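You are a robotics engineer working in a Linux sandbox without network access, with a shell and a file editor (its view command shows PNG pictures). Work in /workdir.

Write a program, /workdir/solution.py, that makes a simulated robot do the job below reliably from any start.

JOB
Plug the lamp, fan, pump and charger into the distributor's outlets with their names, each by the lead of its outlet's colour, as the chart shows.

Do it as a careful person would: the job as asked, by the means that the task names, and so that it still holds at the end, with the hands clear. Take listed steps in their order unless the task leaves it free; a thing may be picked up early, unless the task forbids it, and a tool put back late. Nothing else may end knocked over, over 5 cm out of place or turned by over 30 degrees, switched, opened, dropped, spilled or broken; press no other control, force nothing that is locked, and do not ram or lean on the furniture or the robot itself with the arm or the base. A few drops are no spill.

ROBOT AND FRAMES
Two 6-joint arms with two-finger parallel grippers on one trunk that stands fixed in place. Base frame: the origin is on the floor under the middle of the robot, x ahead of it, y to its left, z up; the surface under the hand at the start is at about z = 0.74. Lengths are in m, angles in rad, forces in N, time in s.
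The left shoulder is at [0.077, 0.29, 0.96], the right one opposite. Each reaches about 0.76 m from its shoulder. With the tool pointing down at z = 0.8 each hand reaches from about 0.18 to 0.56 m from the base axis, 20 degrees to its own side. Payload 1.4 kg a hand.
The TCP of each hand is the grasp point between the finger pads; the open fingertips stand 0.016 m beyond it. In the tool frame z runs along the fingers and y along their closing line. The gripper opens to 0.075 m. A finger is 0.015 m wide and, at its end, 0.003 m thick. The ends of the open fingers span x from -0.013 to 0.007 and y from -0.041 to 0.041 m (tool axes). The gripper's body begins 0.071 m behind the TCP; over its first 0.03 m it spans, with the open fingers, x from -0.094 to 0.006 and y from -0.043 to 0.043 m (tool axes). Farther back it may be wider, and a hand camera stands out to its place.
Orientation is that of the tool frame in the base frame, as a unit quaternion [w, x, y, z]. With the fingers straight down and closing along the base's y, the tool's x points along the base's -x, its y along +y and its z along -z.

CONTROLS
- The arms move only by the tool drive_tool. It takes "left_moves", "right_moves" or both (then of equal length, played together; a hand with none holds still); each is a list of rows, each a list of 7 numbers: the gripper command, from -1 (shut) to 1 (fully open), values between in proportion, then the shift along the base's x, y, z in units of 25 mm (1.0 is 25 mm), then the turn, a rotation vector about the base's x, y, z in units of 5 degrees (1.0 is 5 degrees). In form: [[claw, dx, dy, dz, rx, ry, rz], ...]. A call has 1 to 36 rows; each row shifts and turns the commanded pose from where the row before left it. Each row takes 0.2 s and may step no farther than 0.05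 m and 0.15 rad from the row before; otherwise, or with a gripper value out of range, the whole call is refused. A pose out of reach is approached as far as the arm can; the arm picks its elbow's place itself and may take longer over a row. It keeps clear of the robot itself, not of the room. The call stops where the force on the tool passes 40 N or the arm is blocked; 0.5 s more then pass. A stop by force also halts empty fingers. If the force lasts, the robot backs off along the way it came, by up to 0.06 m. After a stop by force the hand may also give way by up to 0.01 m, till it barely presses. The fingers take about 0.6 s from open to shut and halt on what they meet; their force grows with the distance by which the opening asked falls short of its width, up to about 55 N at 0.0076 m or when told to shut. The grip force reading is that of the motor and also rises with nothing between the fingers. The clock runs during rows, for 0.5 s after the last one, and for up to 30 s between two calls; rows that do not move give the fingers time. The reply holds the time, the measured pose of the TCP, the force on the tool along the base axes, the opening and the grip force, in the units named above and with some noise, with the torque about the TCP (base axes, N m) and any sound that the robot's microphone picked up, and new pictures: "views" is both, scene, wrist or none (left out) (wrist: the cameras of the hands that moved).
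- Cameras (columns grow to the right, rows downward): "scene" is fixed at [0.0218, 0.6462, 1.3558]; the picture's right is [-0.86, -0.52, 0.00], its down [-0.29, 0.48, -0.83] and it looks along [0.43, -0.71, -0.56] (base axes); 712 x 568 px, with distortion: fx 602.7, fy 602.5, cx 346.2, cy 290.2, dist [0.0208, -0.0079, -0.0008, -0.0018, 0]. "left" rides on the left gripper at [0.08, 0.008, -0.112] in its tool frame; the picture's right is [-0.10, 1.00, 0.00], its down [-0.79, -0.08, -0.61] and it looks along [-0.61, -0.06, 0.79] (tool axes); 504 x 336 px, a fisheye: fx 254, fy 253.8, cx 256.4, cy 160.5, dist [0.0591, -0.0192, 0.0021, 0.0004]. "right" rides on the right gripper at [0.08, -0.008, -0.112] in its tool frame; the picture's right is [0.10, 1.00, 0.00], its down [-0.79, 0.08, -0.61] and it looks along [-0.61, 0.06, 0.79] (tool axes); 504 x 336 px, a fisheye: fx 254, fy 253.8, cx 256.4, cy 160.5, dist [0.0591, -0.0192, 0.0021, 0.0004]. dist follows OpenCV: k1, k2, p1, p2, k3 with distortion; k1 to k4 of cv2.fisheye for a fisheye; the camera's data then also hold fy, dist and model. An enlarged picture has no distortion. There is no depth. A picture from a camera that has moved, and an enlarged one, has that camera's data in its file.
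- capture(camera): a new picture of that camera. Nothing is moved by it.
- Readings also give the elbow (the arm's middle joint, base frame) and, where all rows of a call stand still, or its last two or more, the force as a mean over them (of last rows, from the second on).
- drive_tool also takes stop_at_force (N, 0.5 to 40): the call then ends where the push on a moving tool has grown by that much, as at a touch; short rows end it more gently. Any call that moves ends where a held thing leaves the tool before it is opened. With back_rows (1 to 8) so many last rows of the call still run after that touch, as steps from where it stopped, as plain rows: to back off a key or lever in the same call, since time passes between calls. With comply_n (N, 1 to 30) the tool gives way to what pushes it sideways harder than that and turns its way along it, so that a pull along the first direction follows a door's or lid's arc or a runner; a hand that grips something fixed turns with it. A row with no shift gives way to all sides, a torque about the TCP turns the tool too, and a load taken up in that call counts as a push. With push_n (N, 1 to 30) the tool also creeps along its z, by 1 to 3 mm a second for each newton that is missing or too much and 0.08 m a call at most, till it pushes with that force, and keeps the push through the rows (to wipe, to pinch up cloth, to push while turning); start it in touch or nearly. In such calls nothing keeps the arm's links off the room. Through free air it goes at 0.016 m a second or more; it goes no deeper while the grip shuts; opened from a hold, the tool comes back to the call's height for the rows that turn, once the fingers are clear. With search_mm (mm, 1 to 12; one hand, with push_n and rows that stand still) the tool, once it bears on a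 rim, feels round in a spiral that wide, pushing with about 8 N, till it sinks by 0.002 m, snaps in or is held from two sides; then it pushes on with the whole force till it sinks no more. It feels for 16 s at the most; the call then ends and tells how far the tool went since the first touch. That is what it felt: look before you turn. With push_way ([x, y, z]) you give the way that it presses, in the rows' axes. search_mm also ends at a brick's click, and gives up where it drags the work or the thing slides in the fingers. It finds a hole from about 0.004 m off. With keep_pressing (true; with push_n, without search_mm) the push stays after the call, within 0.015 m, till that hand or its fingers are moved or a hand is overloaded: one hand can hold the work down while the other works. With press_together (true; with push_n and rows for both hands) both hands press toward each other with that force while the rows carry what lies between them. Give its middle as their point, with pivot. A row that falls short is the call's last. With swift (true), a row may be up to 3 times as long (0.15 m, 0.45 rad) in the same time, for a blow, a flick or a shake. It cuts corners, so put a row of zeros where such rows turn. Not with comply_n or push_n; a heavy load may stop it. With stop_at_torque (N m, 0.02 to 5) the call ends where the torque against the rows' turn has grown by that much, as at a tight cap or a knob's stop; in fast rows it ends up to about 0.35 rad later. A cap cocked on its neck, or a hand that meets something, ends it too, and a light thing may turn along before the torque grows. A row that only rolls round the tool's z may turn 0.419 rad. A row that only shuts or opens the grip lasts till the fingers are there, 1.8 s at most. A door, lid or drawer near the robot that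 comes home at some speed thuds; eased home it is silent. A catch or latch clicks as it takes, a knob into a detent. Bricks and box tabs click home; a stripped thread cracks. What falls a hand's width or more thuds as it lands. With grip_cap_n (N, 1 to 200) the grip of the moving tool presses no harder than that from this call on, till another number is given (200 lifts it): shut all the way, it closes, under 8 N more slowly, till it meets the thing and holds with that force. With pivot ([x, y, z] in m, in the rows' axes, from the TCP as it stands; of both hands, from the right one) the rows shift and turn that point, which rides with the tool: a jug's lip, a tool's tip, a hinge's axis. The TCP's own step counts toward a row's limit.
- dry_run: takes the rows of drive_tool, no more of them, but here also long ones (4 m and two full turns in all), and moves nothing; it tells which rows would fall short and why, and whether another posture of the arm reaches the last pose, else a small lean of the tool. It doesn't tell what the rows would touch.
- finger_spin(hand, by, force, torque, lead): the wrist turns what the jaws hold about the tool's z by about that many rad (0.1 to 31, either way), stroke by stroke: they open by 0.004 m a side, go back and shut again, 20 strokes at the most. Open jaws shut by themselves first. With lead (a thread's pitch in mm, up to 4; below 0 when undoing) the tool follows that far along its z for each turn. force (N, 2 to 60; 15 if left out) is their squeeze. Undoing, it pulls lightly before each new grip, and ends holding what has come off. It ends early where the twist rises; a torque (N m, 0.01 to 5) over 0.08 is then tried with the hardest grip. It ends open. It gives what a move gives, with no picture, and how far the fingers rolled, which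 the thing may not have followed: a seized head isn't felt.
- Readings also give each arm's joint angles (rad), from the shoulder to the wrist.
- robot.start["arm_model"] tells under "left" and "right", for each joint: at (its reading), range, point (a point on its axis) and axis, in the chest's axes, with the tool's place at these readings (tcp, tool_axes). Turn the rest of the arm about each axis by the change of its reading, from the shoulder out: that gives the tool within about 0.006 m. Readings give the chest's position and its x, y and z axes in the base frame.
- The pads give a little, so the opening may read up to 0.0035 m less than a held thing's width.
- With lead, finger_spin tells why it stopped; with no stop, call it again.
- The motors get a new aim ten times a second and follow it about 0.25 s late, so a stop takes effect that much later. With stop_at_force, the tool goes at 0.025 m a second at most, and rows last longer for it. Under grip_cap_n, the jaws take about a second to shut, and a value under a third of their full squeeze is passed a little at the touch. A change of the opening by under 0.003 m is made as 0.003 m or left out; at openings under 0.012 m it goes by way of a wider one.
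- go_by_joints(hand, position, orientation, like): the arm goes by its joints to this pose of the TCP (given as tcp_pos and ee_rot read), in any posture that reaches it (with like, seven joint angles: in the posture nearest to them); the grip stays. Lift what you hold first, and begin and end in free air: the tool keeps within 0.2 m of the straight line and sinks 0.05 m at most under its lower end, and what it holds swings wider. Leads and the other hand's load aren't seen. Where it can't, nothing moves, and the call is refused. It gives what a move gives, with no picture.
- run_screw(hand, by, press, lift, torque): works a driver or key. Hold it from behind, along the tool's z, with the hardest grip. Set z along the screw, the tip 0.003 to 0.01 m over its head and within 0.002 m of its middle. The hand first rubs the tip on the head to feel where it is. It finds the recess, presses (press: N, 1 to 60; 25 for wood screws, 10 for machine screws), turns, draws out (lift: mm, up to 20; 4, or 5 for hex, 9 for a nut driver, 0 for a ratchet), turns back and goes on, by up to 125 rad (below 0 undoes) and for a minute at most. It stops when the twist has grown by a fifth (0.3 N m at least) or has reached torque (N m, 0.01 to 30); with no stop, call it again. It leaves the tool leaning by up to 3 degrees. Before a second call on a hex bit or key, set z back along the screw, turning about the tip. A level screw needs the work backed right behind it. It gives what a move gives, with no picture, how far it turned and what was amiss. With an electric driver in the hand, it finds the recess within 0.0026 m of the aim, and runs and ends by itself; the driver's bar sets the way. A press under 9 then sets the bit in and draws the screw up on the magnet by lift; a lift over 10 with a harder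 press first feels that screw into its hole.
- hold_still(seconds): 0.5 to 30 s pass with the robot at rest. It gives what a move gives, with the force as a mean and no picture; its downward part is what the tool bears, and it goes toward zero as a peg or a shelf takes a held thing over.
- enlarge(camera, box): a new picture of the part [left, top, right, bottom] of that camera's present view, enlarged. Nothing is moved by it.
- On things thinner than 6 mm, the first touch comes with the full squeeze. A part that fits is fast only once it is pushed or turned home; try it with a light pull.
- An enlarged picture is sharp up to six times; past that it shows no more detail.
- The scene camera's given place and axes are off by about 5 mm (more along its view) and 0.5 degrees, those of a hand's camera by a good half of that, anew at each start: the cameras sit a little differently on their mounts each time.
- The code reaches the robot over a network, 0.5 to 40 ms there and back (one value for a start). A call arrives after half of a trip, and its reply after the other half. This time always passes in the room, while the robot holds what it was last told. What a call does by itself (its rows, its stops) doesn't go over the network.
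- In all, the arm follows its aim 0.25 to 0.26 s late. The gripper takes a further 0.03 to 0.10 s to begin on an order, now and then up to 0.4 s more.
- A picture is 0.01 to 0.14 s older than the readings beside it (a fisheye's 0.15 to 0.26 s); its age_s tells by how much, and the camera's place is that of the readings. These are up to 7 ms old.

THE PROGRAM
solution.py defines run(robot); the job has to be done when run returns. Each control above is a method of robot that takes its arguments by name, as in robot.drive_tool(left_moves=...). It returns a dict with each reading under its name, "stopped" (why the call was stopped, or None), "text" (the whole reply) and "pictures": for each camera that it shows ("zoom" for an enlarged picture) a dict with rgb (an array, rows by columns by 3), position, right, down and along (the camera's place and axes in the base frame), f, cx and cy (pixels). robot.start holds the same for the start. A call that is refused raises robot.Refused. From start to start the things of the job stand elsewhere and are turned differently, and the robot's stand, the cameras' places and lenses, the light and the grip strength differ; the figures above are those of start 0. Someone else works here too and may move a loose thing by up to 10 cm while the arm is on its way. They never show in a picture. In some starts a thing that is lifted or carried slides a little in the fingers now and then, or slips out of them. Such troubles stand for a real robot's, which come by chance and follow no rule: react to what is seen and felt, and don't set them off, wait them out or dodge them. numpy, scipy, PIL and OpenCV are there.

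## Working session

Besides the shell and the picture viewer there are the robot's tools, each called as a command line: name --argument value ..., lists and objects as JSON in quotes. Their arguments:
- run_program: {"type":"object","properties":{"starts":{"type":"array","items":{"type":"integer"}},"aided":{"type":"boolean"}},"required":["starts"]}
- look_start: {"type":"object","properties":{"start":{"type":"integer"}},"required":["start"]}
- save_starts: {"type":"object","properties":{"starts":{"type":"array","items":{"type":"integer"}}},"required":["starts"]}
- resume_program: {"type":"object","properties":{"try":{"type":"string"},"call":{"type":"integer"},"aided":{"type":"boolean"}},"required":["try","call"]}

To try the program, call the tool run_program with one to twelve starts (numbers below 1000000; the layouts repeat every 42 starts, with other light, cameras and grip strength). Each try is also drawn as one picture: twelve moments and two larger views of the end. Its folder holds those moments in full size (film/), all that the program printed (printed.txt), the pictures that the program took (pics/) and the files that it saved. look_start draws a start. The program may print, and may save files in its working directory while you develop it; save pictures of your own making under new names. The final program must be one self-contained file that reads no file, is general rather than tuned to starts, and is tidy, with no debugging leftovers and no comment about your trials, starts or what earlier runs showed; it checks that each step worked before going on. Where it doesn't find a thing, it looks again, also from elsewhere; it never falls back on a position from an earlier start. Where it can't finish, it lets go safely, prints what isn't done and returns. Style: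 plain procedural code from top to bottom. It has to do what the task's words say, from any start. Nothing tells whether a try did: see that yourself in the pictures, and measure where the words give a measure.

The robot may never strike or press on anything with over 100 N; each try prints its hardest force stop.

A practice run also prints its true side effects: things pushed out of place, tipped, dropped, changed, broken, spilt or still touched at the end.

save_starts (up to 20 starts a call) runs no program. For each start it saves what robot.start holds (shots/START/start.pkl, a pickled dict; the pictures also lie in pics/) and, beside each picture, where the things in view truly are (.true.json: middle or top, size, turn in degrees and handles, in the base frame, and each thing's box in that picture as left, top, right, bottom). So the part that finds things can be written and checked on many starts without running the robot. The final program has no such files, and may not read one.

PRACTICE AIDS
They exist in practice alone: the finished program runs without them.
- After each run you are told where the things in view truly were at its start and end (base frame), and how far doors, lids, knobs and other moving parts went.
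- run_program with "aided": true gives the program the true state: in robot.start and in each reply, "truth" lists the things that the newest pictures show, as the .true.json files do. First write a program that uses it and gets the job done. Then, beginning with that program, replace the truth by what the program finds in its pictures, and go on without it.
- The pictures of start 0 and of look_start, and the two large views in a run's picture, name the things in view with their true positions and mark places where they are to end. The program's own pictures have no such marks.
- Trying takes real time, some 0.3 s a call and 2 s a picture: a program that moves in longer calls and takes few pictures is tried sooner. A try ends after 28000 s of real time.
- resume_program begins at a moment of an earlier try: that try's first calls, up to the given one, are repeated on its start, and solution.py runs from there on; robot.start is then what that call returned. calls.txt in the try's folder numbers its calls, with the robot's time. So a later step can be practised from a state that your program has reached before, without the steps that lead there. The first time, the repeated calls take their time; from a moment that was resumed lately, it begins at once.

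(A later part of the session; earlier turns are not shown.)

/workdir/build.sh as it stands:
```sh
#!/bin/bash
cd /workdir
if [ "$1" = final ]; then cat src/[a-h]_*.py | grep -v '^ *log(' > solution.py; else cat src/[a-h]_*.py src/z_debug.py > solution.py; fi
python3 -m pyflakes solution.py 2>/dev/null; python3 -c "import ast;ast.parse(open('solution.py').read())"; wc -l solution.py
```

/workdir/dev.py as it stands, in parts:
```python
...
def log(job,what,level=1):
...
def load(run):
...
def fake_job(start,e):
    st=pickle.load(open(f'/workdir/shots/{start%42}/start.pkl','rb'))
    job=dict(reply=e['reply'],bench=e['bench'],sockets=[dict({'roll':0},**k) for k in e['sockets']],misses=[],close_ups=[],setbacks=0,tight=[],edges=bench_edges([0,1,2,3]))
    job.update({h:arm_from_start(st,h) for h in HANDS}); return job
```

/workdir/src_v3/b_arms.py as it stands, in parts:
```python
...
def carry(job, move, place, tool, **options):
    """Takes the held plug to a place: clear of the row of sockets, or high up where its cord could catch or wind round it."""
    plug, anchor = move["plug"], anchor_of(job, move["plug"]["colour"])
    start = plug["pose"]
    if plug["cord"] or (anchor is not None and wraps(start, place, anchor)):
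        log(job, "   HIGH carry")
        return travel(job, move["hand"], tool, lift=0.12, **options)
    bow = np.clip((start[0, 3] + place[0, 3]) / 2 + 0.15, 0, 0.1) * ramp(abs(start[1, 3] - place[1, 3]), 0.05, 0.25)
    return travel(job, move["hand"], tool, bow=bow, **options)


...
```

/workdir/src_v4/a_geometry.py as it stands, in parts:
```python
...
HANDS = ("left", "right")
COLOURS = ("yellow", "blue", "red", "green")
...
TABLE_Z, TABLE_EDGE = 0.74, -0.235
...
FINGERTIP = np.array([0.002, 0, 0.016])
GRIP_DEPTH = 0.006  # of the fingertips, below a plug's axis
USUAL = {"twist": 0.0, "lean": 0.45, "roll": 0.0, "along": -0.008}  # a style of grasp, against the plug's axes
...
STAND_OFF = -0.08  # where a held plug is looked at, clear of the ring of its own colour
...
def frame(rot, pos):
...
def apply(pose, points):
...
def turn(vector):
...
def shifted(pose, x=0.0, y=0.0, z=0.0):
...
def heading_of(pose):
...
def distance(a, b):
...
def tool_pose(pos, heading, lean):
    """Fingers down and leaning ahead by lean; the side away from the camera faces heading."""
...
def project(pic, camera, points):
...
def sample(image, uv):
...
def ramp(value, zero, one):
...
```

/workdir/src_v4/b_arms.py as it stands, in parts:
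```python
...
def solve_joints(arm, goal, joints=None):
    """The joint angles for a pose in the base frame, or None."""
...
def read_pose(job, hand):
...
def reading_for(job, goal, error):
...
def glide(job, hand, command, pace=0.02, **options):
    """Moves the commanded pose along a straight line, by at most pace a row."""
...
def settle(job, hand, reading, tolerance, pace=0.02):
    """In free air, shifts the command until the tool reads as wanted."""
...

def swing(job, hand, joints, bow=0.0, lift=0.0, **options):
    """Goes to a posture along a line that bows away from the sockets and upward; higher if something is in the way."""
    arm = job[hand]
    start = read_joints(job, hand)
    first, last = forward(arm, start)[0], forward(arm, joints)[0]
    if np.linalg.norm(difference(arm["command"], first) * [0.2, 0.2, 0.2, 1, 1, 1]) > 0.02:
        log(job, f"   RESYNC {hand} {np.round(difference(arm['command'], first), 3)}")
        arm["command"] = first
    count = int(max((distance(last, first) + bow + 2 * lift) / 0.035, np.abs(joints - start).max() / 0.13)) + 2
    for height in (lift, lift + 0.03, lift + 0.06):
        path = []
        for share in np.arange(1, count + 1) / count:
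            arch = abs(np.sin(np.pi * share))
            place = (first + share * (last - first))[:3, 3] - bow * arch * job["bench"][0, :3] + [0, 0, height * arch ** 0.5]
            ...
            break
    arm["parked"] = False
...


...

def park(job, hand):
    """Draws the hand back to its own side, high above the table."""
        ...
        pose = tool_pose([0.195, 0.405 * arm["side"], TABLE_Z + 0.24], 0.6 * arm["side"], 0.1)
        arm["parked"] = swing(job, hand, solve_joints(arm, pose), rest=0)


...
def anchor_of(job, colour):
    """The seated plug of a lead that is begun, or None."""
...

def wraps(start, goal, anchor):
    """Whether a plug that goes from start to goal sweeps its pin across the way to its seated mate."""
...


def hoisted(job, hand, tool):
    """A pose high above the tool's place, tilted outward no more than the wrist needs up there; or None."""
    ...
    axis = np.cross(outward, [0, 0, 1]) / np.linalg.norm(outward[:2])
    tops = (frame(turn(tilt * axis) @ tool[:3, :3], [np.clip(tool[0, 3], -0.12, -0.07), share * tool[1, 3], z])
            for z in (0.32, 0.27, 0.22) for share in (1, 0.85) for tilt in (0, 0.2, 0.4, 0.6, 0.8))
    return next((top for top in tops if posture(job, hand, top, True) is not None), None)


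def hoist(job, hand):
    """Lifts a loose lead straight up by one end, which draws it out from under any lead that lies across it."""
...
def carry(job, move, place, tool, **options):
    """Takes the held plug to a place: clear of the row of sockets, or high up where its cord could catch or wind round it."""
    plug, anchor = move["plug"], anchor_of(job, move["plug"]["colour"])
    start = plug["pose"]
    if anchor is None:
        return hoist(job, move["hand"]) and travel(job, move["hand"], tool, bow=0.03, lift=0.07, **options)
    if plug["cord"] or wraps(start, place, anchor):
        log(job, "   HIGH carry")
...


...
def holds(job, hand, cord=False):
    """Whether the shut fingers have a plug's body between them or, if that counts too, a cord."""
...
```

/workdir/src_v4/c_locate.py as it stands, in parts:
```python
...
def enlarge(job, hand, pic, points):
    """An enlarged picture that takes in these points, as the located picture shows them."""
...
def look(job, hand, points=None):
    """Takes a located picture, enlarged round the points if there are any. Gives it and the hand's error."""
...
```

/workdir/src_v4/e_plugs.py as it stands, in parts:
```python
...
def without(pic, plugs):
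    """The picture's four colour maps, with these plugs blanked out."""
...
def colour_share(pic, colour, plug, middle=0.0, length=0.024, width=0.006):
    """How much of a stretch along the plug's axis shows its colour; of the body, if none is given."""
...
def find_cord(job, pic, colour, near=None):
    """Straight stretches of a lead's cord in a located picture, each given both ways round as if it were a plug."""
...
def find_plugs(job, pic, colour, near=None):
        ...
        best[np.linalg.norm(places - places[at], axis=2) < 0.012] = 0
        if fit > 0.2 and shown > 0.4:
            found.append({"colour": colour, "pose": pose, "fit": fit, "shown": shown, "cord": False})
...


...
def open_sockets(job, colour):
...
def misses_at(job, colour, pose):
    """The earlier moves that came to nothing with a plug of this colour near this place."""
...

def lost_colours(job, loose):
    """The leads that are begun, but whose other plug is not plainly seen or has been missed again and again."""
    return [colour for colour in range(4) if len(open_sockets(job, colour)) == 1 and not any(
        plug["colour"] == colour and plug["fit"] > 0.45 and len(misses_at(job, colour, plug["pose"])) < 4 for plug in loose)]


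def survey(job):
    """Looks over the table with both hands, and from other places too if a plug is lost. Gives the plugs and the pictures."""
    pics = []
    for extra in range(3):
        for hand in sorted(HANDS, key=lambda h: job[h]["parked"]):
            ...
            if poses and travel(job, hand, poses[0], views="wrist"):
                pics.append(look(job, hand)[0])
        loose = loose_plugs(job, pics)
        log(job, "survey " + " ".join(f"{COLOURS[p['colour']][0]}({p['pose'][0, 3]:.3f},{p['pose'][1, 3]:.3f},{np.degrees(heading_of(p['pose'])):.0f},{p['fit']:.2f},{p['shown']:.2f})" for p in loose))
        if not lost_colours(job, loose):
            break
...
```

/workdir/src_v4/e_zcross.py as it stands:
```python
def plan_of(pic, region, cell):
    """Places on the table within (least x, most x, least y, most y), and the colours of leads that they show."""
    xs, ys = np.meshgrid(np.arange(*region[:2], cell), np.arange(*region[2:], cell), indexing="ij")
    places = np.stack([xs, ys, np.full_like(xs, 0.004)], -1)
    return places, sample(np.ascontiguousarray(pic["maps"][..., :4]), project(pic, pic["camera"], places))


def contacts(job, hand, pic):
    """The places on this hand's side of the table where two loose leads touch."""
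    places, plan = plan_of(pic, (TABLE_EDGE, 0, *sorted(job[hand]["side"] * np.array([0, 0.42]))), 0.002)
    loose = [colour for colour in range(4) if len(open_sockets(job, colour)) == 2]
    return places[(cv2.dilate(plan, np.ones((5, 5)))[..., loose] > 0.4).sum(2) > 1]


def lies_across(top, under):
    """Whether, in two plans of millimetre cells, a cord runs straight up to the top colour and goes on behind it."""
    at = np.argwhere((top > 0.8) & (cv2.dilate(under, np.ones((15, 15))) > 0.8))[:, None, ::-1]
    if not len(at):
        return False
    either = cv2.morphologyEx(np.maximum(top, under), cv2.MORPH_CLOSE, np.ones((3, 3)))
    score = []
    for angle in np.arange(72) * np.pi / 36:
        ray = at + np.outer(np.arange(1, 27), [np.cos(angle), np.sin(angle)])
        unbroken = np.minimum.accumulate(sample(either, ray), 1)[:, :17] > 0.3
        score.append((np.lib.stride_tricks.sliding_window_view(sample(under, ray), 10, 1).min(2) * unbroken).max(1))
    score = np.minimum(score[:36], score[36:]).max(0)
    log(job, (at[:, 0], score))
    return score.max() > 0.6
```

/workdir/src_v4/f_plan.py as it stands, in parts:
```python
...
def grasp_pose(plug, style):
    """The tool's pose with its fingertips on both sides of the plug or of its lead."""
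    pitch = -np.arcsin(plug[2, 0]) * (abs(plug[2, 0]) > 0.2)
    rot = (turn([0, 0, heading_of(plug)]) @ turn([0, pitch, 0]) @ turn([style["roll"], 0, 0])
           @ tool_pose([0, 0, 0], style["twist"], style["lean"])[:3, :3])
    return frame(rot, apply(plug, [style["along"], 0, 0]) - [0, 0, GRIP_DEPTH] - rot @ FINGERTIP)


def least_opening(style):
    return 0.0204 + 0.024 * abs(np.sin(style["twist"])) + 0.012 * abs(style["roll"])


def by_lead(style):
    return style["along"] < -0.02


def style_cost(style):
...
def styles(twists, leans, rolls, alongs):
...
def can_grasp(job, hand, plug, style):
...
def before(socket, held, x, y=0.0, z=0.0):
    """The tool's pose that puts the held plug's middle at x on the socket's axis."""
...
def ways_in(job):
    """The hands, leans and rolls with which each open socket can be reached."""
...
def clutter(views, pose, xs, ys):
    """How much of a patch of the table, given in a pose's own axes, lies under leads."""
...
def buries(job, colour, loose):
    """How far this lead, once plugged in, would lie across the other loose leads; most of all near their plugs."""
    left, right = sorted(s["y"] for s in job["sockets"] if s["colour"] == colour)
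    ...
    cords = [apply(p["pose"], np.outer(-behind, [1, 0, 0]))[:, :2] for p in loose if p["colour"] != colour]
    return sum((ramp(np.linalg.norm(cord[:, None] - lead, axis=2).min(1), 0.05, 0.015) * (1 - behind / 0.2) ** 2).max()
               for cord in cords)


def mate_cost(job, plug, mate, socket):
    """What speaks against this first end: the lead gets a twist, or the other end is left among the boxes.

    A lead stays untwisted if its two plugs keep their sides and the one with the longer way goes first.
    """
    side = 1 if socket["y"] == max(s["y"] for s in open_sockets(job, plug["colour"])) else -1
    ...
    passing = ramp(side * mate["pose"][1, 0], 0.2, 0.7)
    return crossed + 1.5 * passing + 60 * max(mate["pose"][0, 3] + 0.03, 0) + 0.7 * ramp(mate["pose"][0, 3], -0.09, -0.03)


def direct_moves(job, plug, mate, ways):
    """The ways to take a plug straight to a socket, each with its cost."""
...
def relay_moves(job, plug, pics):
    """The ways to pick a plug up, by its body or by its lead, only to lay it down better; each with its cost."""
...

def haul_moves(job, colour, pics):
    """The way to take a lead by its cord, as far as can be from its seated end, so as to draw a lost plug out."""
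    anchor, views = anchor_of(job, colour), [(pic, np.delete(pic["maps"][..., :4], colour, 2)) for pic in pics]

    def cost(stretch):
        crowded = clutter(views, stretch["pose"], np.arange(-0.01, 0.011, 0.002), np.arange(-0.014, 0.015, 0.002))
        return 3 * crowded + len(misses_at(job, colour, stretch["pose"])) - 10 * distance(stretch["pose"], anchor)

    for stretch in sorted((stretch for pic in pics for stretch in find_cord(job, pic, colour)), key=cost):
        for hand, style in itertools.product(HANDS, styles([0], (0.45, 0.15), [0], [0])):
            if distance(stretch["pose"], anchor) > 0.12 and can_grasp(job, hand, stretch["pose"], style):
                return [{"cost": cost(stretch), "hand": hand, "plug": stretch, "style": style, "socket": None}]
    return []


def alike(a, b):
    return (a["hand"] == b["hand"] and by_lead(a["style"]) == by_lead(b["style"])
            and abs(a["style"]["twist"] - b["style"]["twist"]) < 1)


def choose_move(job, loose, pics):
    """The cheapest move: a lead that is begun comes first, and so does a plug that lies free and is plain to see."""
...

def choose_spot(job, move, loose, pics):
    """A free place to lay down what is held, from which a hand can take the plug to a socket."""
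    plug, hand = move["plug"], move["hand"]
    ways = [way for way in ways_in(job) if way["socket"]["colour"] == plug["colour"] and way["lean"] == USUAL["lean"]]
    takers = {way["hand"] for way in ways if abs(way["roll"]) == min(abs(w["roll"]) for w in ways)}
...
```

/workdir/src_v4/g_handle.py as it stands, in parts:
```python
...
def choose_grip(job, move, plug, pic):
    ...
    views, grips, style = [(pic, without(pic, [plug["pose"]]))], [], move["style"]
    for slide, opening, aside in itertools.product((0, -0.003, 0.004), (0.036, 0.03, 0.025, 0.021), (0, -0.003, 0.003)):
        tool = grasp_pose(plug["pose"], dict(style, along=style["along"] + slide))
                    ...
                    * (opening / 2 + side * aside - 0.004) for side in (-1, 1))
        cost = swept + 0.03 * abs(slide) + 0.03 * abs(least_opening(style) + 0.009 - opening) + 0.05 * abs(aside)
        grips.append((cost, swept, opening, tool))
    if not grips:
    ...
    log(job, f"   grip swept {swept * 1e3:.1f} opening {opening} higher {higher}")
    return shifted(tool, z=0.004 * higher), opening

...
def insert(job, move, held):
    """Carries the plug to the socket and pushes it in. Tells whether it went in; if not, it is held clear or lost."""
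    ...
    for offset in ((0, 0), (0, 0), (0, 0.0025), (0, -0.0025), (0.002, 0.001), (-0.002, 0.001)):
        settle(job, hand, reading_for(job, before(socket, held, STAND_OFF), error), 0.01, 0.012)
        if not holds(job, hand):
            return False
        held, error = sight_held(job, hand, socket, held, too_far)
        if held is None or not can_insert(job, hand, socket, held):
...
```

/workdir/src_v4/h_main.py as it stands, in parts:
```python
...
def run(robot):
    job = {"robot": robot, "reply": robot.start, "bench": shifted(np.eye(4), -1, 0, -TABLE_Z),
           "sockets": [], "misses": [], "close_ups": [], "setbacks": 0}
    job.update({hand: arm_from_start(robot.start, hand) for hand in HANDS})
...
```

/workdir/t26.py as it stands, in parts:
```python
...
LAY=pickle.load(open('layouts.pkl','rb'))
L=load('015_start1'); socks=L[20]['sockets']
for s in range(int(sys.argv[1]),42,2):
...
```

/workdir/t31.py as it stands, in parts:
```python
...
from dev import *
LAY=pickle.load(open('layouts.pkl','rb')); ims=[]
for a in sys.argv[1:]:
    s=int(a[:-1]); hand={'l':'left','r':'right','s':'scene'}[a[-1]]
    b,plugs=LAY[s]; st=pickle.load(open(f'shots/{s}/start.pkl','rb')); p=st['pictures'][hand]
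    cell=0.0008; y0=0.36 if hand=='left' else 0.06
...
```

View /workdir/v/a.png

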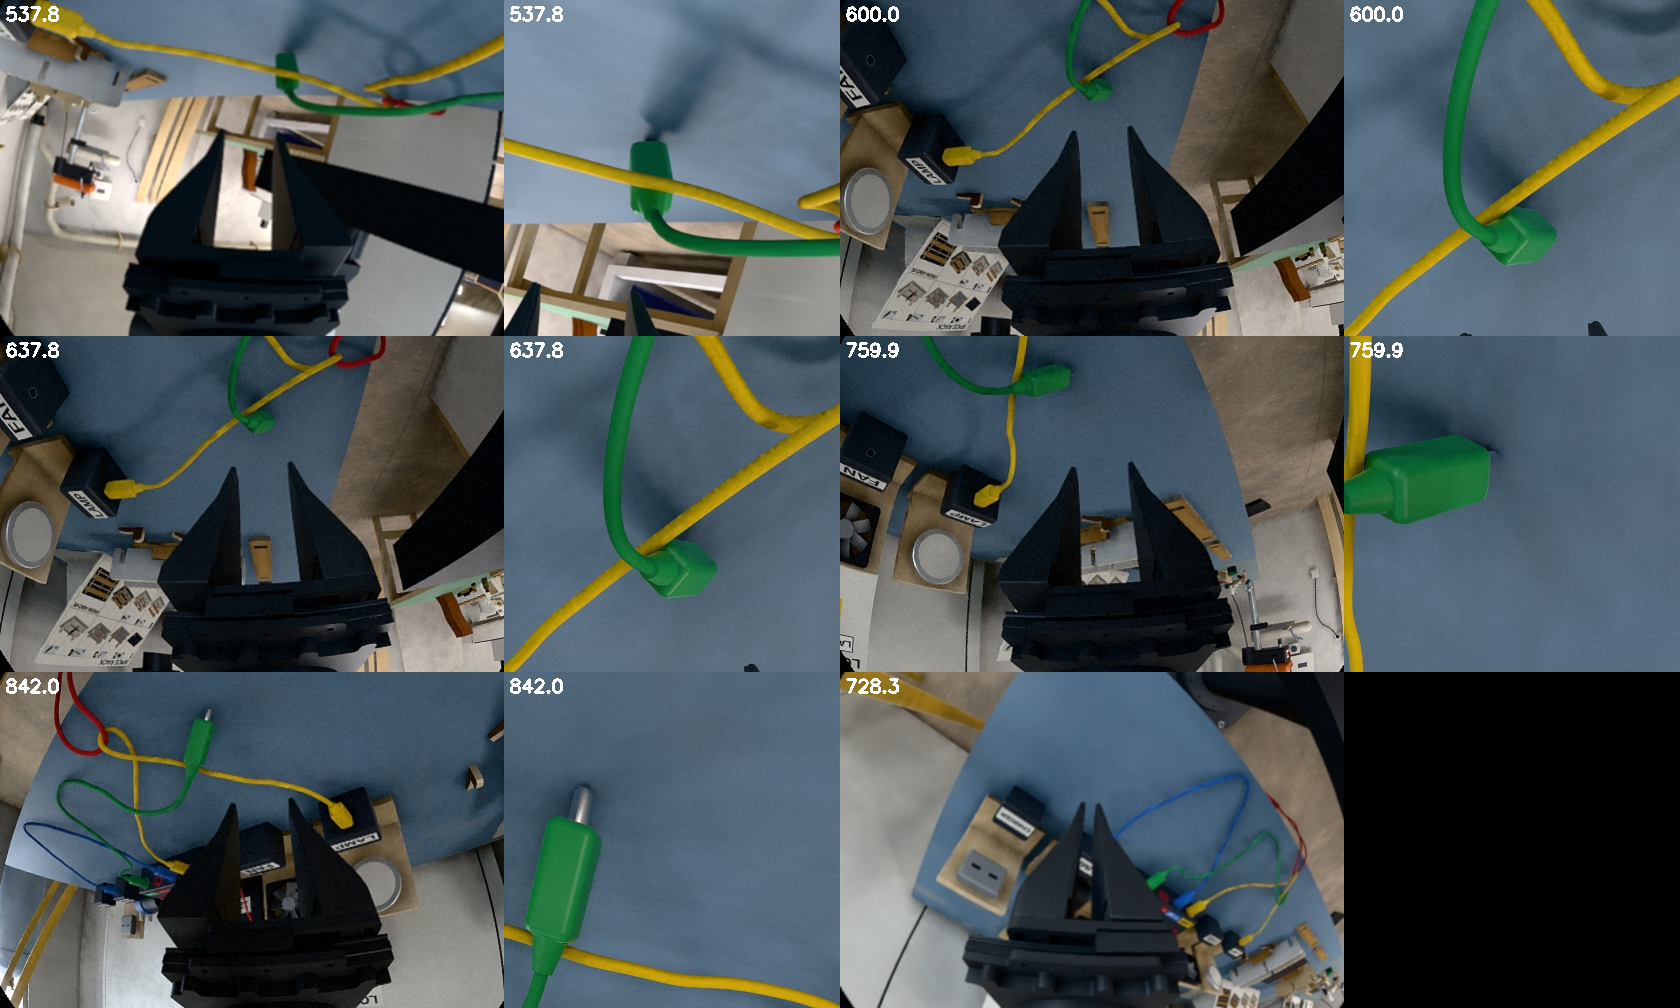

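```bash
cd /workdir && python3 - <<'EOF'
import re
def sub(path, old, new, count=1):
    s=open(path).read()
    assert s.count(old)>=1, (path, old)
    if count==1: assert s.count(old)==1, (path, old, s.count(old))
    open(path,'w').write(s.replace(old,new))

# ---- arms
B='src/b_arms.py'
sub(B,'def swing(job, hand, joints, bow=0.0, lift=0.0, **options):','def swing(job, hand, joints, bow=0.0, lift=0.0, **options):')
sub(B,'''    count = int(max((distance(last, first) + bow + 2 * lift) / 0.035, np.abs(joints - start).max() / 0.13)) + 2
''','''    count = int(max((distance(last, first) + bow + 2 * lift) / 0.035, np.abs(joints - start).max() / 0.13)
                * (1.6 if arm["grip"] == -1 else 1)) + 2
''')
sub(B,'''    """Goes to a posture along a line that bows away from the sockets and upward; higher if something is in the way."""''',
'''    """Goes to a posture along a line that bows away from the sockets and upward; more slowly with a lead in the hand."""''')
sub(B,'''        arm["parked"] = swing(job, hand, solve_joints(arm, pose), rest=0)
''','''        arm["parked"] = swing(job, hand, solve_joints(arm, pose), rest=0) or unfold(job, hand, pose)
''')
sub(B,'''def park(job, hand):''','''def unfold(job, hand, reading):
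    """Where a straight way is barred, raises the hand and lets the robot find its own way. Tells whether it got there."""
    log(job, f"   UNFOLD {hand}")
    arm = job[hand]
    arm["command"] = read_pose(job, hand)
    glide(job, hand, shifted(arm["command"], z=max(TABLE_Z + 0.24 - arm["command"][2, 3], 0)))
    try:
        job["reply"] = job["robot"].go_by_joints(
            hand=hand, position=reading[:3, 3].tolist(), like=np.insert(solve_joints(arm, reading), 2, 0).tolist(),
            orientation=np.roll(Rotation.from_matrix(reading[:3, :3]).as_quat(), 1).tolist())
    except job["robot"].Refused:
        return False
    arm["command"] = read_pose(job, hand)
    return distance(arm["command"], reading) < 0.03


def park(job, hand):''')
sub(B,'''[np.clip(tool[0, 3], -0.12, -0.07), share * tool[1, 3], z])
''','''[x, share * y, z])
''')
sub(B,'''    tops = (frame(''','''    x, y = np.clip(tool[:2, 3], (-0.12, -0.24), (-0.07, 0.26))
    tops = (frame(''')
sub(B,'''    """Takes the held plug to a place: clear of the row of sockets, or high up where its cord could catch or wind round it."""
''','''    """Takes the held plug to a place: clear of the row of sockets, or high up where its cord could catch or wind round it.

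    A loose lead is hoisted first, unless that would take another loose lead up with it.
    """
''')
sub(B,'''    if anchor is None:
        return hoist(''','''    if anchor is None and not leads_over(job, plug["colour"]):
        return hoist(''')
sub(B,'''    if plug["cord"] or wraps(start, place, anchor):''','''    if plug["cord"] or (anchor is not None and wraps(start, place, anchor)):''')
sub(B,'''def wraps(start, goal, anchor):''','''def leads_over(job, colour):
    """The loose leads that were last seen to lie across this one."""
    return [top for top, under in job["crossings"] if under == colour]


def wraps(start, goal, anchor):''')

# ---- plugs
E='src/e_plugs.py'
s=open(E).read()
i=s.index('def survey(job):')
head=s[:i]
cross='''def plan_of(pic, region, cell):
    """Places on the table within (least x, most x, least y, most y), and a map of each lead's colour over them."""
    xs, ys = np.meshgrid(np.arange(*region[:2], cell), np.arange(*region[2:], cell), indexing="ij")
    places = np.stack([xs, ys, np.full_like(xs, 0.004)], -1)
    return places, cv2.split(sample(np.ascontiguousarray(pic["maps"][..., :4]), project(pic, pic["camera"], places)))


def lies_across(top, under):
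    """Whether, in two plans of millimetre cells, a cord runs straight up to the top colour and goes on behind it."""
    at = np.argwhere((top > 0.8) & (cv2.dilate(under, np.ones((15, 15))) > 0.8))[:, None, ::-1]
    if not len(at):
        return False
    either = cv2.morphologyEx(np.maximum(top, under), cv2.MORPH_CLOSE, np.ones((3, 3)))
    score = []
    for angle in np.arange(72) * np.pi / 36:
        ray = at + np.outer(np.arange(1, 27), [np.cos(angle), np.sin(angle)])
        unbroken = np.minimum.accumulate(sample(either, ray), 1)[:, :17] > 0.3
        score.append((np.lib.stride_tricks.sliding_window_view(sample(under, ray), 10, 1).min(2) * unbroken).max(1))
    return np.minimum(score[:36], score[36:]).max() > 0.75


def find_crossings(job, hand, pic):
    """Enlarges each place on this hand's side where loose leads touch. Gives the pairs (top, under) that cross."""
    loose = [colour for colour in range(4) if len(open_sockets(job, colour)) == 2]
    places, plans = plan_of(pic, (TABLE_EDGE, 0, *sorted((0, 0.42 * job[hand]["side"]))), 0.002)
    touching = places[np.sum([cv2.dilate(plan, np.ones((5, 5))) > 0.4 for plan in plans], 0, where=np.isin(range(4), loose)[:, None, None]) > 1]
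    crossings = set()
    while len(touching):
        near = np.linalg.norm(touching - touching[touching[:, 1].argmin()], axis=1) < 0.09
        group, touching = touching[near], touching[~near]
        zoom = enlarge(job, hand, pic, np.r_[group + [0.02, 0.02, 0], group - [0.02, 0.02, 0]])
        log(job, [zoom])
        plans = plan_of(zoom, np.repeat(group.mean(0)[:2], 2) + [-0.09, 0.09, -0.09, 0.09], 0.001)[1]
        crossings |= {(top, under) for top, under in itertools.permutations(loose, 2) if lies_across(plans[top], plans[under])}
    return crossings


'''
tail=s[i:]
tail=tail.replace('''    pics = []
    for extra''','''    pics, job["crossings"] = [], set()
    for extra''').replace('''                pics.append(look(job, hand)[0])
''','''                pics.append(look(job, hand)[0])
                if not extra and all(anchor_of(job, s["colour"]) is None or s["done"] for s in job["sockets"]):
                    job["crossings"] |= find_crossings(job, hand, pics[-1])
''').replace('''        if not lost_colours''','''        log(job, "".join(f" CROSS {COLOURS[a]}/{COLOURS[b]}" for a, b in job["crossings"]))
        if not lost_colours''')
open(E,'w').write(head+cross+tail)
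sub(E,'''    touching = places[np.sum([cv2.dilate(plan, np.ones((5, 5))) > 0.4 for plan in plans], 0, where=np.isin(range(4), loose)[:, None, None]) > 1]
''','''    touching = places[sum((cv2.dilate(plan, np.ones((5, 5))) > 0.4) * (i in loose) for i, plan in enumerate(plans)) > 1]
''')
sub(E,'''        if fit > 0.2 and shown > 0.4:''','''        if fit > 0.2 and shown > 0.4 and pose[0, 3] > TABLE_EDGE - 0.005:''')
sub(E,'''    """The leads that are begun, but whose other plug is not plainly seen or has been missed again and again."""
    return [colour for colour in range(4) if len(open_sockets(job, colour)) == 1 and not any(''',
'''    """The leads with work left to do, of which no loose plug is plainly seen that has not been missed again and again."""
    return [colour for colour in range(4) if open_sockets(job, colour) and not any(''')

# ---- plan
F='src/f_plan.py'
sub(F,'''    """The tool's pose with its fingertips on both sides of the plug or of its lead."""
    pitch = -np.arcsin(plug[2, 0]) * (abs(plug[2, 0]) > 0.2)
    rot = (turn([0, 0, heading_of(plug)]) @ turn([0, pitch, 0]) @ turn([style["roll"], 0, 0])
           @ tool_pose([0, 0, 0], style["twist"], style["lean"])[:3, :3])
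    return frame(rot, apply(plug, [style["along"], 0, 0]) - [0, 0, GRIP_DEPTH] - rot @ FINGERTIP)


def least_opening(style):
    return 0.0204 + 0.024 * abs(np.sin(style["twist"])) + 0.012 * abs(style["roll"])
''','''    """The tool's pose with its fingertips on both sides of the plug or of its lead."""
    pitch = -np.arcsin(plug[2, 0]) * (abs(plug[2, 0]) > 0.2)
    heading, roll = turn([0, 0, heading_of(plug)]), turn([style["roll"], 0, 0])
    rot = heading @ turn([0, pitch, 0]) @ roll @ tool_pose([0, 0, 0], style["twist"], style["lean"])[:3, :3]
    return frame(rot, apply(plug, [style["along"], 0, 0]) - heading @ roll @ [0, 0, grip_depth(style)] - rot @ FINGERTIP)


def grip_depth(style):
    """How far the fingertips reach past the plug's axis; less in a rolled grasp, where one of them is nearer the table."""
    return GRIP_DEPTH * (1 if by_lead(style) else 1 - abs(style["roll"]))


def least_opening(style):
    return 0.0204 + 0.024 * abs(np.sin(style["twist"])) + 0.006 * abs(style["roll"])
''')
sub(F,'''    return sum((ramp(np.linalg.norm(cord[:, None] - lead, axis=2).min(1), 0.05, 0.015) * (1 - behind / 0.2) ** 2).max()
               for cord in cords)
''','''    return sum((ramp(np.linalg.norm(cord[:, None] - lead, axis=2).min(1), 0.05, 0.015) * (1 - behind / 0.2) ** 2).max()
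               + 0.3 * ramp(np.linalg.norm(cord[0] - lead[[0, -1]], axis=1).min(), 0.15, 0.08) for cord in cords)
''')
sub(F,'''    """How far this lead, once plugged in, would lie across the other loose leads; most of all near their plugs."""''',
'''    """How much this lead, once plugged in, would lie across the other loose leads or stand in the way of their plugs."""''')
sub(F,'''    """What speaks against this first end: the lead gets a twist, or the other end is left among the boxes.

    A lead stays untwisted if its two plugs keep their sides and the one with the longer way goes first.
    """''','''    """A lead stays untwisted if its two plugs keep their sides and the one with the longer way goes first."""''')
sub(F,'''    return crossed + 1.5 * passing + 60 * max(mate["pose"][0, 3] + 0.03, 0) + 0.7 * ramp(mate["pose"][0, 3], -0.09, -0.03)
''','''    return 0.7 * crossed + 3 * passing
''')
s=open(F).read()
a,b=s.index('def haul_moves'),s.index('def alike')
s=s[:a]+'''def haul_moves(job, colour, pics):
    """The way to take a lead by its cord, as far as can be from its seated end, so as to draw a lost plug out."""
    anchor, views = anchor_of(job, colour), [(pic, np.delete(pic["maps"][..., :4], colour, 2)) for pic in pics]

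    def cost(stretch):
        pose = stretch["pose"]
        crowded = clutter(views, pose, np.arange(-0.01, 0.011, 0.002), np.arange(-0.014, 0.015, 0.002))
        in_the_air = sum(colour_share(pic, colour, shifted(pose, z=-0.003), width=0.004) > 0.3 for pic in pics) < 2
        return (3 * crowded + 2 * in_the_air + len(misses_at(job, colour, pose))
                + (3 * abs(pose[1, 3]) if anchor is None else -10 * distance(pose, anchor)))

    for stretch in sorted((stretch for pic in pics for stretch in find_cord(job, pic, colour)), key=cost):
        for hand, style in itertools.product(HANDS, styles([0], (0.45, 0.15), [0], [0])):
            if (anchor is None or distance(stretch["pose"], anchor) > 0.12) and can_grasp(job, hand, stretch["pose"], style):
                return [{"hand": hand, "plug": stretch, "style": style, "socket": None}]
    return []


'''+s[b:]
a,b=s.index('def choose_move'),s.index('def choose_spot')
s=s[:a]+'''def best_move(job, colour, loose, pics, ways):
    """The easiest move with one lead, or None. A plug that lies free and is plain to see is easy."""
    own, moves = [plug for plug in loose if plug["colour"] == colour], []
    earlier = [miss for miss in job["misses"] if miss["plug"]["colour"] == colour]
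    if colour in lost_colours(job, loose):
        moves += [dict(move, cost=3.5 + 1.5 * sum(miss["plug"]["cord"] for miss in earlier)) for move in haul_moves(job, colour, pics)]
    for plug in own:
        mate = next((p for p in own if p is not plug), None)
        views = [(pic, without(pic, [plug["pose"]])) for pic in pics]
        crowded = clutter(views, plug["pose"], np.arange(-0.016, 0.006, 0.002), np.r_[0.011:0.02:0.002, -0.019:-0.01:0.002])
        misses = misses_at(job, colour, plug["pose"])
        cost = 3 * crowded + 2 * (1 - plug["shown"]) + 3 * ramp(plug["fit"], 0.55, 0.3) + 0.5 * len(misses)
        if mate and leads_over(job, colour):
            cost += 3 * ramp(mate["pose"][0, 3], -0.09, 0.03) ** 2
        options = direct_moves(job, plug, mate, ways)
        if misses or not options or (mate and not earlier and min(move["cost"] for move in options) > 2.2):
            options += relay_moves(job, plug, pics)
        moves += [dict(move, cost=move["cost"] + cost + 1.5 * sum(alike(move, miss) for miss in misses)) for move in options]
    return min(moves, key=lambda move: move["cost"], default=None)


def farthest_socket(job, plug):
    return max(open_sockets(job, plug["colour"]), key=lambda socket: abs(socket["y"] - plug["pose"][1, 3]))


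def choose_move(job, loose, pics):
    """A lead that is begun comes first; then one that lies on top and will not bury the others.

    Of two leads that are woven together, the one with the shorter way goes first.
    """
    ways = ways_in(job)
    moves = [move for colour in range(4) if (move := best_move(job, colour, loose, pics, ways))]
    way = {p["colour"]: abs(farthest_socket(job, p)["y"] - p["pose"][1, 3]) for p in loose}

    def cost(move):
        colour = move["plug"]["colour"]
        if anchor_of(job, colour) is not None:
            return move["cost"] - 5
        tops = leads_over(job, colour)
        waits = any(colour not in leads_over(job, top) or way.get(top, 1) < way.get(colour, 1) for top in tops)
        return 0.3 * move["cost"] + 2.5 * buries(job, colour, loose) + (4 if waits else -len(tops))

    return min(moves, key=cost, default=None)


def spot_cost(job, plug, spot):
    """For a plug: near its socket and turned so that its cord lies easy. For a cord: far from where it lay."""
    anchor, moved = anchor_of(job, plug["colour"]), distance(spot, plug["pose"])
    if plug["cord"] and anchor is None:
        return 8 * abs(spot[1, 3])
    if plug["cord"]:
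        return np.inf if distance(spot, anchor) > distance(plug["pose"], anchor) else 8 * abs(moved - 0.2)
    if anchor is not None and not 0.1 < distance(spot, anchor) < 0.3:
        return np.inf
    easy = 0 if anchor is None else 0.8 * np.sign(spot[1, 3] - anchor[1, 3])
    return ((1.5 if anchor is None else 3) * abs(spot[1, 3] - farthest_socket(job, plug)["y"]) + 0.5 * moved
            + 0.4 * abs(heading_of(spot) - easy) + len(misses_at(job, plug["colour"], spot)))


'''+s[b:]
open(F,'w').write(s)
sub(F,'''if way["socket"]["colour"] == plug["colour"] and way["lean"] == USUAL["lean"]]''','''if way["socket"] is farthest_socket(job, plug) and way["lean"] == USUAL["lean"]]''')

# ---- handle
G='src/g_handle.py'
sub(G,'''        cost = swept + 0.03 * abs(slide) + 0.03 * abs(least_opening(style) + 0.009 - opening) + 0.05 * abs(aside)
''','''        cost = swept + 0.03 * abs(slide) + 0.03 * abs(easy_opening - opening) + 0.05 * abs(aside)
''')
sub(G,'''    for slide, opening, aside in''','''    easy_opening = least_opening(style) + 0.009 - 0.014 * abs(style["roll"])
    for slide, opening, aside in''')
sub(G,'''    return shifted(tool, z=0.004 * higher), opening''','''    return shifted(tool, z=(grip_depth(style) - 0.002) * higher), opening''')
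sub(G,'''        settle(job, hand, reading_for(job, before(socket, held, STAND_OFF), error), 0.01, 0.012)
        if not holds(job, hand):
            return False
''','''        there = settle(job, hand, reading_for(job, before(socket, held, STAND_OFF), error), 0.01, 0.012)
        if not holds(job, hand):
            return False
        if not there:
            break
''')
H='src/h_main.py'
sub(H,'''"close_ups": [], "setbacks": 0}''','''"close_ups": [], "crossings": set(), "setbacks": 0}''')
sub('dev.py',"tight=[],","tight=[],crossings=set(),")
EOF
rm src/e_zcross.py; ./build.sh
```

```text
1680 solution.py
```

```bash
cd /workdir && cat > ed.py <<'EOF'
def sub(path, old, new):
    s=open(path).read()
    assert s.count(old)==1, (path, old, s.count(old))
    open(path,'w').write(s.replace(old,new))
A,B,C,D,E,F,G,H=['src/'+n for n in 'a_geometry.py b_arms.py c_locate.py d_station.py e_plugs.py f_plan.py g_handle.py h_main.py'.split()]
EOF
python3 - <<'EOF'
from ed import *
sub(F,'''        if mate and leads_over(job, colour):
            cost += 3 * ramp(mate["pose"][0, 3], -0.09, 0.03) ** 2
''','''        cost += 1.5 * ramp(mate["pose"][0, 3], -0.09, 0) if mate else 0
''')
sub(F,'''    """The easiest move with one lead, or None. A plug that lies free and is plain to see is easy."""''',
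'''    """The easiest move with one lead, or None: with a plug that lies free, is plain to see and leaves none among the boxes."""''')
s=open(E).read()
a,b=s.index('def lost_colours'),s.index('def plan_of')
s=s[:a]+'''def lost_colours(job, loose):
    """The leads that are due but show no plug, or only one that has been missed again and again."""
    left = {socket["colour"] for socket in job["sockets"] if not socket["done"]}
    lost = left - {p["colour"] for p in loose if p["fit"] > 0.45 and len(misses_at(job, p["colour"], p["pose"])) < 4}
    return [colour for colour in lost if lost == left or anchor_of(job, colour) is not None]


'''+s[b:]
open(E,'w').write(s)
EOF
./build.sh
cat > t28.py <<'EOF'
# order in which the leads would be taken (geometry only)
import dev,sys
from dev import *
LAY=pickle.load(open('layouts.pkl','rb'))
L=load('015_start1'); socks=L[20]['sockets']
dev.clutter=lambda *a:0
for s in range(int(sys.argv[1]),42,2):
    b,plugs=LAY[s]; st=pickle.load(open(f'shots/{s}/start.pkl','rb'))
    job=fake_job(s,dict(reply=st,bench=b,sockets=[dict(k,done=False,failures=[],roll=0) for k in socks]))
    loose=[dict(colour=COLOURS.index(n),pose=P,cord=False,fit=.9,shown=1) for n,P in plugs]
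    out=[]
    while loose:
        m=choose_move(job,loose,[])
        if m is None: out.append('NONE'); break
        c=m['plug']['colour']
        top=hoisted(job,m['hand'],grasp_pose(m['plug']['pose'],m['style'])); top=0 if top is None else top[2,3]
        far=m['socket'] is farthest_socket(job,m['plug'])
        i=any(q['colour']==c and q['pose'][0,3]>m['plug']['pose'][0,3] for q in loose)
        sp=''
        if not m['socket']:
            spot=choose_spot(job,m,loose,[]); sp='None' if spot is None else f"{spot[1,3]*100:.0f}/{np.degrees(heading_of(spot)):.0f}"
            sp+=str(np.round(list(m['style'].values()),2).tolist()).replace(' ','')
        out.append(f"{COLOURS[c][0]}:{m['hand'][0]}{'io'[i]}{'REL'+sp if not m['socket'] else '' if far else 'NEAR'} c{m['cost']:.1f} b{buries(job,c,loose):.1f}{'' if top>0.3 else ' h%.0f'%(top*100)},")
        loose=[q for q in loose if q['colour']!=c]
        job['sockets']=[k for k in job['sockets'] if k['colour']!=c]
    print(s,' '.join(out),flush=True)
EOF
time (python3 t28.py 0 > /tmp/o0 & python3 t28.py 1 > /tmp/o1; wait; cat /tmp/o0 /tmp/o1 | sort -n)
```

```text
1680 solution.py
0 b:ri c0.6 b1.8, g:lo c2.2 b0.2, y:riREL15/0[0.0,0.45,0.0,-0.01] c2.3 b0.0, r:li c0.1 b0.0,
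1 b:li c1.0 b0.3, g:lo c2.2 b0.0, y:riREL9/0[0.0,0.45,0.0,-0.01] c2.2 b0.0, r:ri c0.1 b0.0,
2 r:ri c0.1 b0.5, y:lo c2.4 b1.1, b:ri c0.8 b0.0, g:lo c3.1 b0.0 h0,
3 b:ri c0.2 b0.3, g:loREL-6/0[-0.3,-0.2,-0.5,-0.01] c5.4 b0.0, y:riREL18/0[0.0,0.45,0.0,-0.01] c2.2 b0.0, r:ri c0.1 b0.0,
4 g:lo c2.2 b0.2, r:ri c0.1 b0.5, y:li c1.0 b0.8, b:li c1.6 b0.0 h0,
5 r:ri c1.3 b0.6, b:ri c0.0 b1.7, g:ro c3.1 b0.0, y:ro c3.4 b0.0,
6 r:ri c0.1 b0.5, g:ro c2.2 b0.9, y:lo c1.7 b1.9, b:ri c1.0 b0.0,
7 r:riNEAR c0.1 b0.7, g:li c0.9 b1.0, y:li c0.2 b0.6, b:li c1.5 b0.0,
8 g:lo c3.7 b0.1, b:li c1.0 b0.9, y:riREL15/0[0.0,0.45,0.0,-0.01] c2.5 b0.0, r:ri c0.1 b0.0,
9 g:li c0.2 b0.0, y:riREL21/0[0.0,0.45,0.3,-0.01] c3.2 b0.8, r:ri c0.1 b0.0, b:li c1.0 b0.0,
10 g:loREL-6/0[0.0,0.15,0.0,-0.01] c3.0 b0.4, y:roREL15/0[0.0,0.45,0.0,-0.01] c3.5 b1.1, r:li c0.1 b0.0, b:li c1.0 b0.0,
11 r:ri c0.1 b0.6, g:ri c0.8 b0.6, y:ri c1.5 b1.6, b:ri c0.0 b0.0,
12 r:ri c0.7 b0.8 h0, b:ri c0.6 b1.7, g:lo c2.1 b0.1, y:li c1.9 b0.0,
13 r:ri c0.1 b0.6, g:ri c1.1 b1.0, b:ri c0.0 b1.9, y:ro c3.1 b0.0,
14 r:li c0.3 b0.8, g:li c0.4 b1.2, y:lo c2.5 b1.1, b:ri c0.0 b0.0,
15 g:ri c0.1 b0.0, b:li c1.4 b0.3 h0, y:riREL21/0[0.0,0.45,0.3,-0.01] c2.9 b0.0, r:ri c0.1 b0.0 h27,
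16 g:li c1.0 b0.0, b:li c1.8 b0.3, y:riREL18/0[0.0,0.45,0.0,-0.01] c2.3 b0.0 h27, r:ri c0.1 b0.0,
17 b:ri c0.0 b1.9, g:li c0.6 b0.2, y:roREL9/-23[3.14,0.45,0.0,0.0] c4.0 b0.0, r:li c0.1 b0.0,
18 g:li c0.2 b0.1, r:ri c0.3 b0.7 h27, y:li c2.0 b0.9, b:li c1.0 b0.0 h0,
19 g:li c0.2 b0.9, b:ri c0.0 b1.0, y:lo c3.1 b0.0, r:ri c0.2 b0.0 h0,
20 b:ri c0.0 b0.4, g:li c0.9 b0.0, y:riREL18/0[0.3,0.45,0.3,-0.01] c3.2 b0.0, r:ri c0.1 b0.0,
21 r:lo c1.6 b0.6, g:lo c4.1 b0.7, y:riREL9/0[0.0,0.45,0.0,-0.01] c2.4 b1.7, b:ri c1.4 b0.0,
22 r:ri c0.1 b0.7 h27, g:ri c1.9 b1.3, y:ri c0.7 b1.3 h22, b:ri c1.9 b0.0,
23 r:ri c0.1 b0.6, g:li c1.1 b0.8, b:ri c0.2 b1.7, y:lo c3.0 b0.0,
24 r:ri c0.1 b0.6, g:li c1.3 b1.0, b:ri c1.0 b2.0, y:lo c2.9 b0.0,
25 g:li c0.6 b0.0, b:li c1.4 b0.7 h0, y:roREL9/0[0.0,0.45,0.0,-0.01] c3.4 b0.0 h0, r:ri c0.9 b0.0 h0,
26 r:ri c0.1 b0.4 h0, g:ri c1.4 b0.6, y:li c0.2 b1.0, b:li c1.0 b0.0 h0,
27 g:li c0.2 b0.1, r:ri c0.5 b0.6 h0, b:li c1.2 b1.3, y:lo c3.6 b0.0,
28 g:lo c2.3 b0.0, b:li c1.0 b0.4, y:riREL15/0[0.0,0.45,0.0,-0.01] c2.3 b0.0 h27, r:ri c0.1 b0.0,
29 b:ri c0.0 b0.2, g:li c0.8 b0.0, y:riREL15/0[0.0,0.45,0.0,-0.01] c2.3 b0.0, r:ri c0.1 b0.0,
30 g:li c0.8 b0.0, y:riREL12/-46[3.14,0.45,0.0,0.0] c3.0 b0.9, r:ri c0.1 b0.0, b:li c1.3 b0.0,
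31 g:li c0.2 b0.0, b:li c1.0 b0.7 h0, y:riREL15/0[0.0,0.45,0.0,-0.01] c2.3 b0.0 h0, r:ri c0.1 b0.0,
32 r:ri c0.1 b0.5, g:li c0.6 b1.3 h0, y:li c1.7 b1.6, b:ri c0.0 b0.0,
33 r:ri c0.5 b0.6, g:lo c2.3 b1.0, b:ri c0.6 b1.7, y:riREL21/0[0.0,0.45,0.3,-0.01] c3.2 b0.0,
34 r:ro c2.0 b0.5, g:li c1.1 b1.4, y:li c1.4 b1.8, b:ri c0.8 b0.0,
35 r:ri c0.1 b0.3, g:li c1.5 b0.2, y:lo c2.5 b0.8, b:ri c1.0 b0.0,
36 r:ri c0.1 b0.3 h0, g:li c0.3 b2.1, y:lo c2.1 b1.4, b:ri c0.0 b0.0,
37 r:riNEAR c0.7 b0.7, g:li c1.5 b0.2, y:lo c2.1 b0.7, b:ri c0.2 b0.0,
38 g:li c0.2 b0.5, r:ri c1.1 b0.5 h0, b:li c1.0 b1.8, y:li c1.4 b0.0,
39 g:li c1.4 b0.9, y:riREL15/0[0.0,0.45,0.0,-0.01] c2.2 b1.6, r:loNEAR c1.0 b0.0, b:ri c0.0 b0.0,
40 g:li c1.0 b0.4, r:ri c0.3 b0.6, y:li c1.0 b2.0, b:li c1.0 b0.0,
41 r:riNEAR c0.1 b0.6, g:li c0.2 b0.2, y:lo c2.8 b0.8, b:li c1.0 b0.0,
real	1m50.324s
user	3m33.703s
sys	0m0.256s
```

```bash
cd /workdir && python3 - <<'EOF'
from ed import *
sub(B,'''    tops = (frame(turn(tilt * axis) @ tool[:3, :3], [x, share * y, z])
            for z in (0.32, 0.27, 0.22) for share in (1, 0.85) for tilt in (0, 0.2, 0.4, 0.6, 0.8))
''','''    tops = (frame(turn(tilt * axis) @ turn([0, 0, spin]) @ tool[:3, :3], [x, share * y, z]) for z, share, tilt, spin
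            in itertools.product((0.32, 0.27, 0.22), (1, 0.85), (0, 0.2, 0.4, 0.6, 0.8), (0, 0.5, -0.5)))
''')
EOF
./build.sh; sed -i 's/for s in range(int(sys.argv\[1\]),42,2):/for s in map(int,sys.argv[1:]):/' t28.py; (python3 t28.py 2 4 12 15 18 19 22 > /tmp/o0 & python3 t28.py 25 26 27 31 32 36 38 > /tmp/o1; wait; cat /tmp/o0 /tmp/o1 | sort -n | sed 's/ [cb][0-9.]\+//g')
```

```text
1680 solution.py
2 r:ri, y:lo, b:ri, g:lo,
4 g:lo, r:ri, y:li, b:li,
12 r:ri, b:ri, g:lo, y:li,
15 g:ri, b:li, y:riREL21/0[0.0,0.45,0.3,-0.01], r:ri,
18 g:li, r:ri, y:li, b:li,
19 g:li, b:ri, y:lo, r:ri,
22 r:ri, g:ri, y:ri, b:ri,
25 g:li, b:li, y:roREL9/0[0.0,0.45,0.0,-0.01], r:ri,
26 r:ri, g:ri, y:li, b:li,
27 g:li, r:ri, b:li, y:lo,
31 g:li, b:li, y:riREL15/0[0.0,0.45,0.0,-0.01], r:ri,
32 r:ri, g:li, y:li, b:ri,
36 r:ri, g:li, y:lo, b:ri,
38 g:li, r:ri, b:li, y:li,
```

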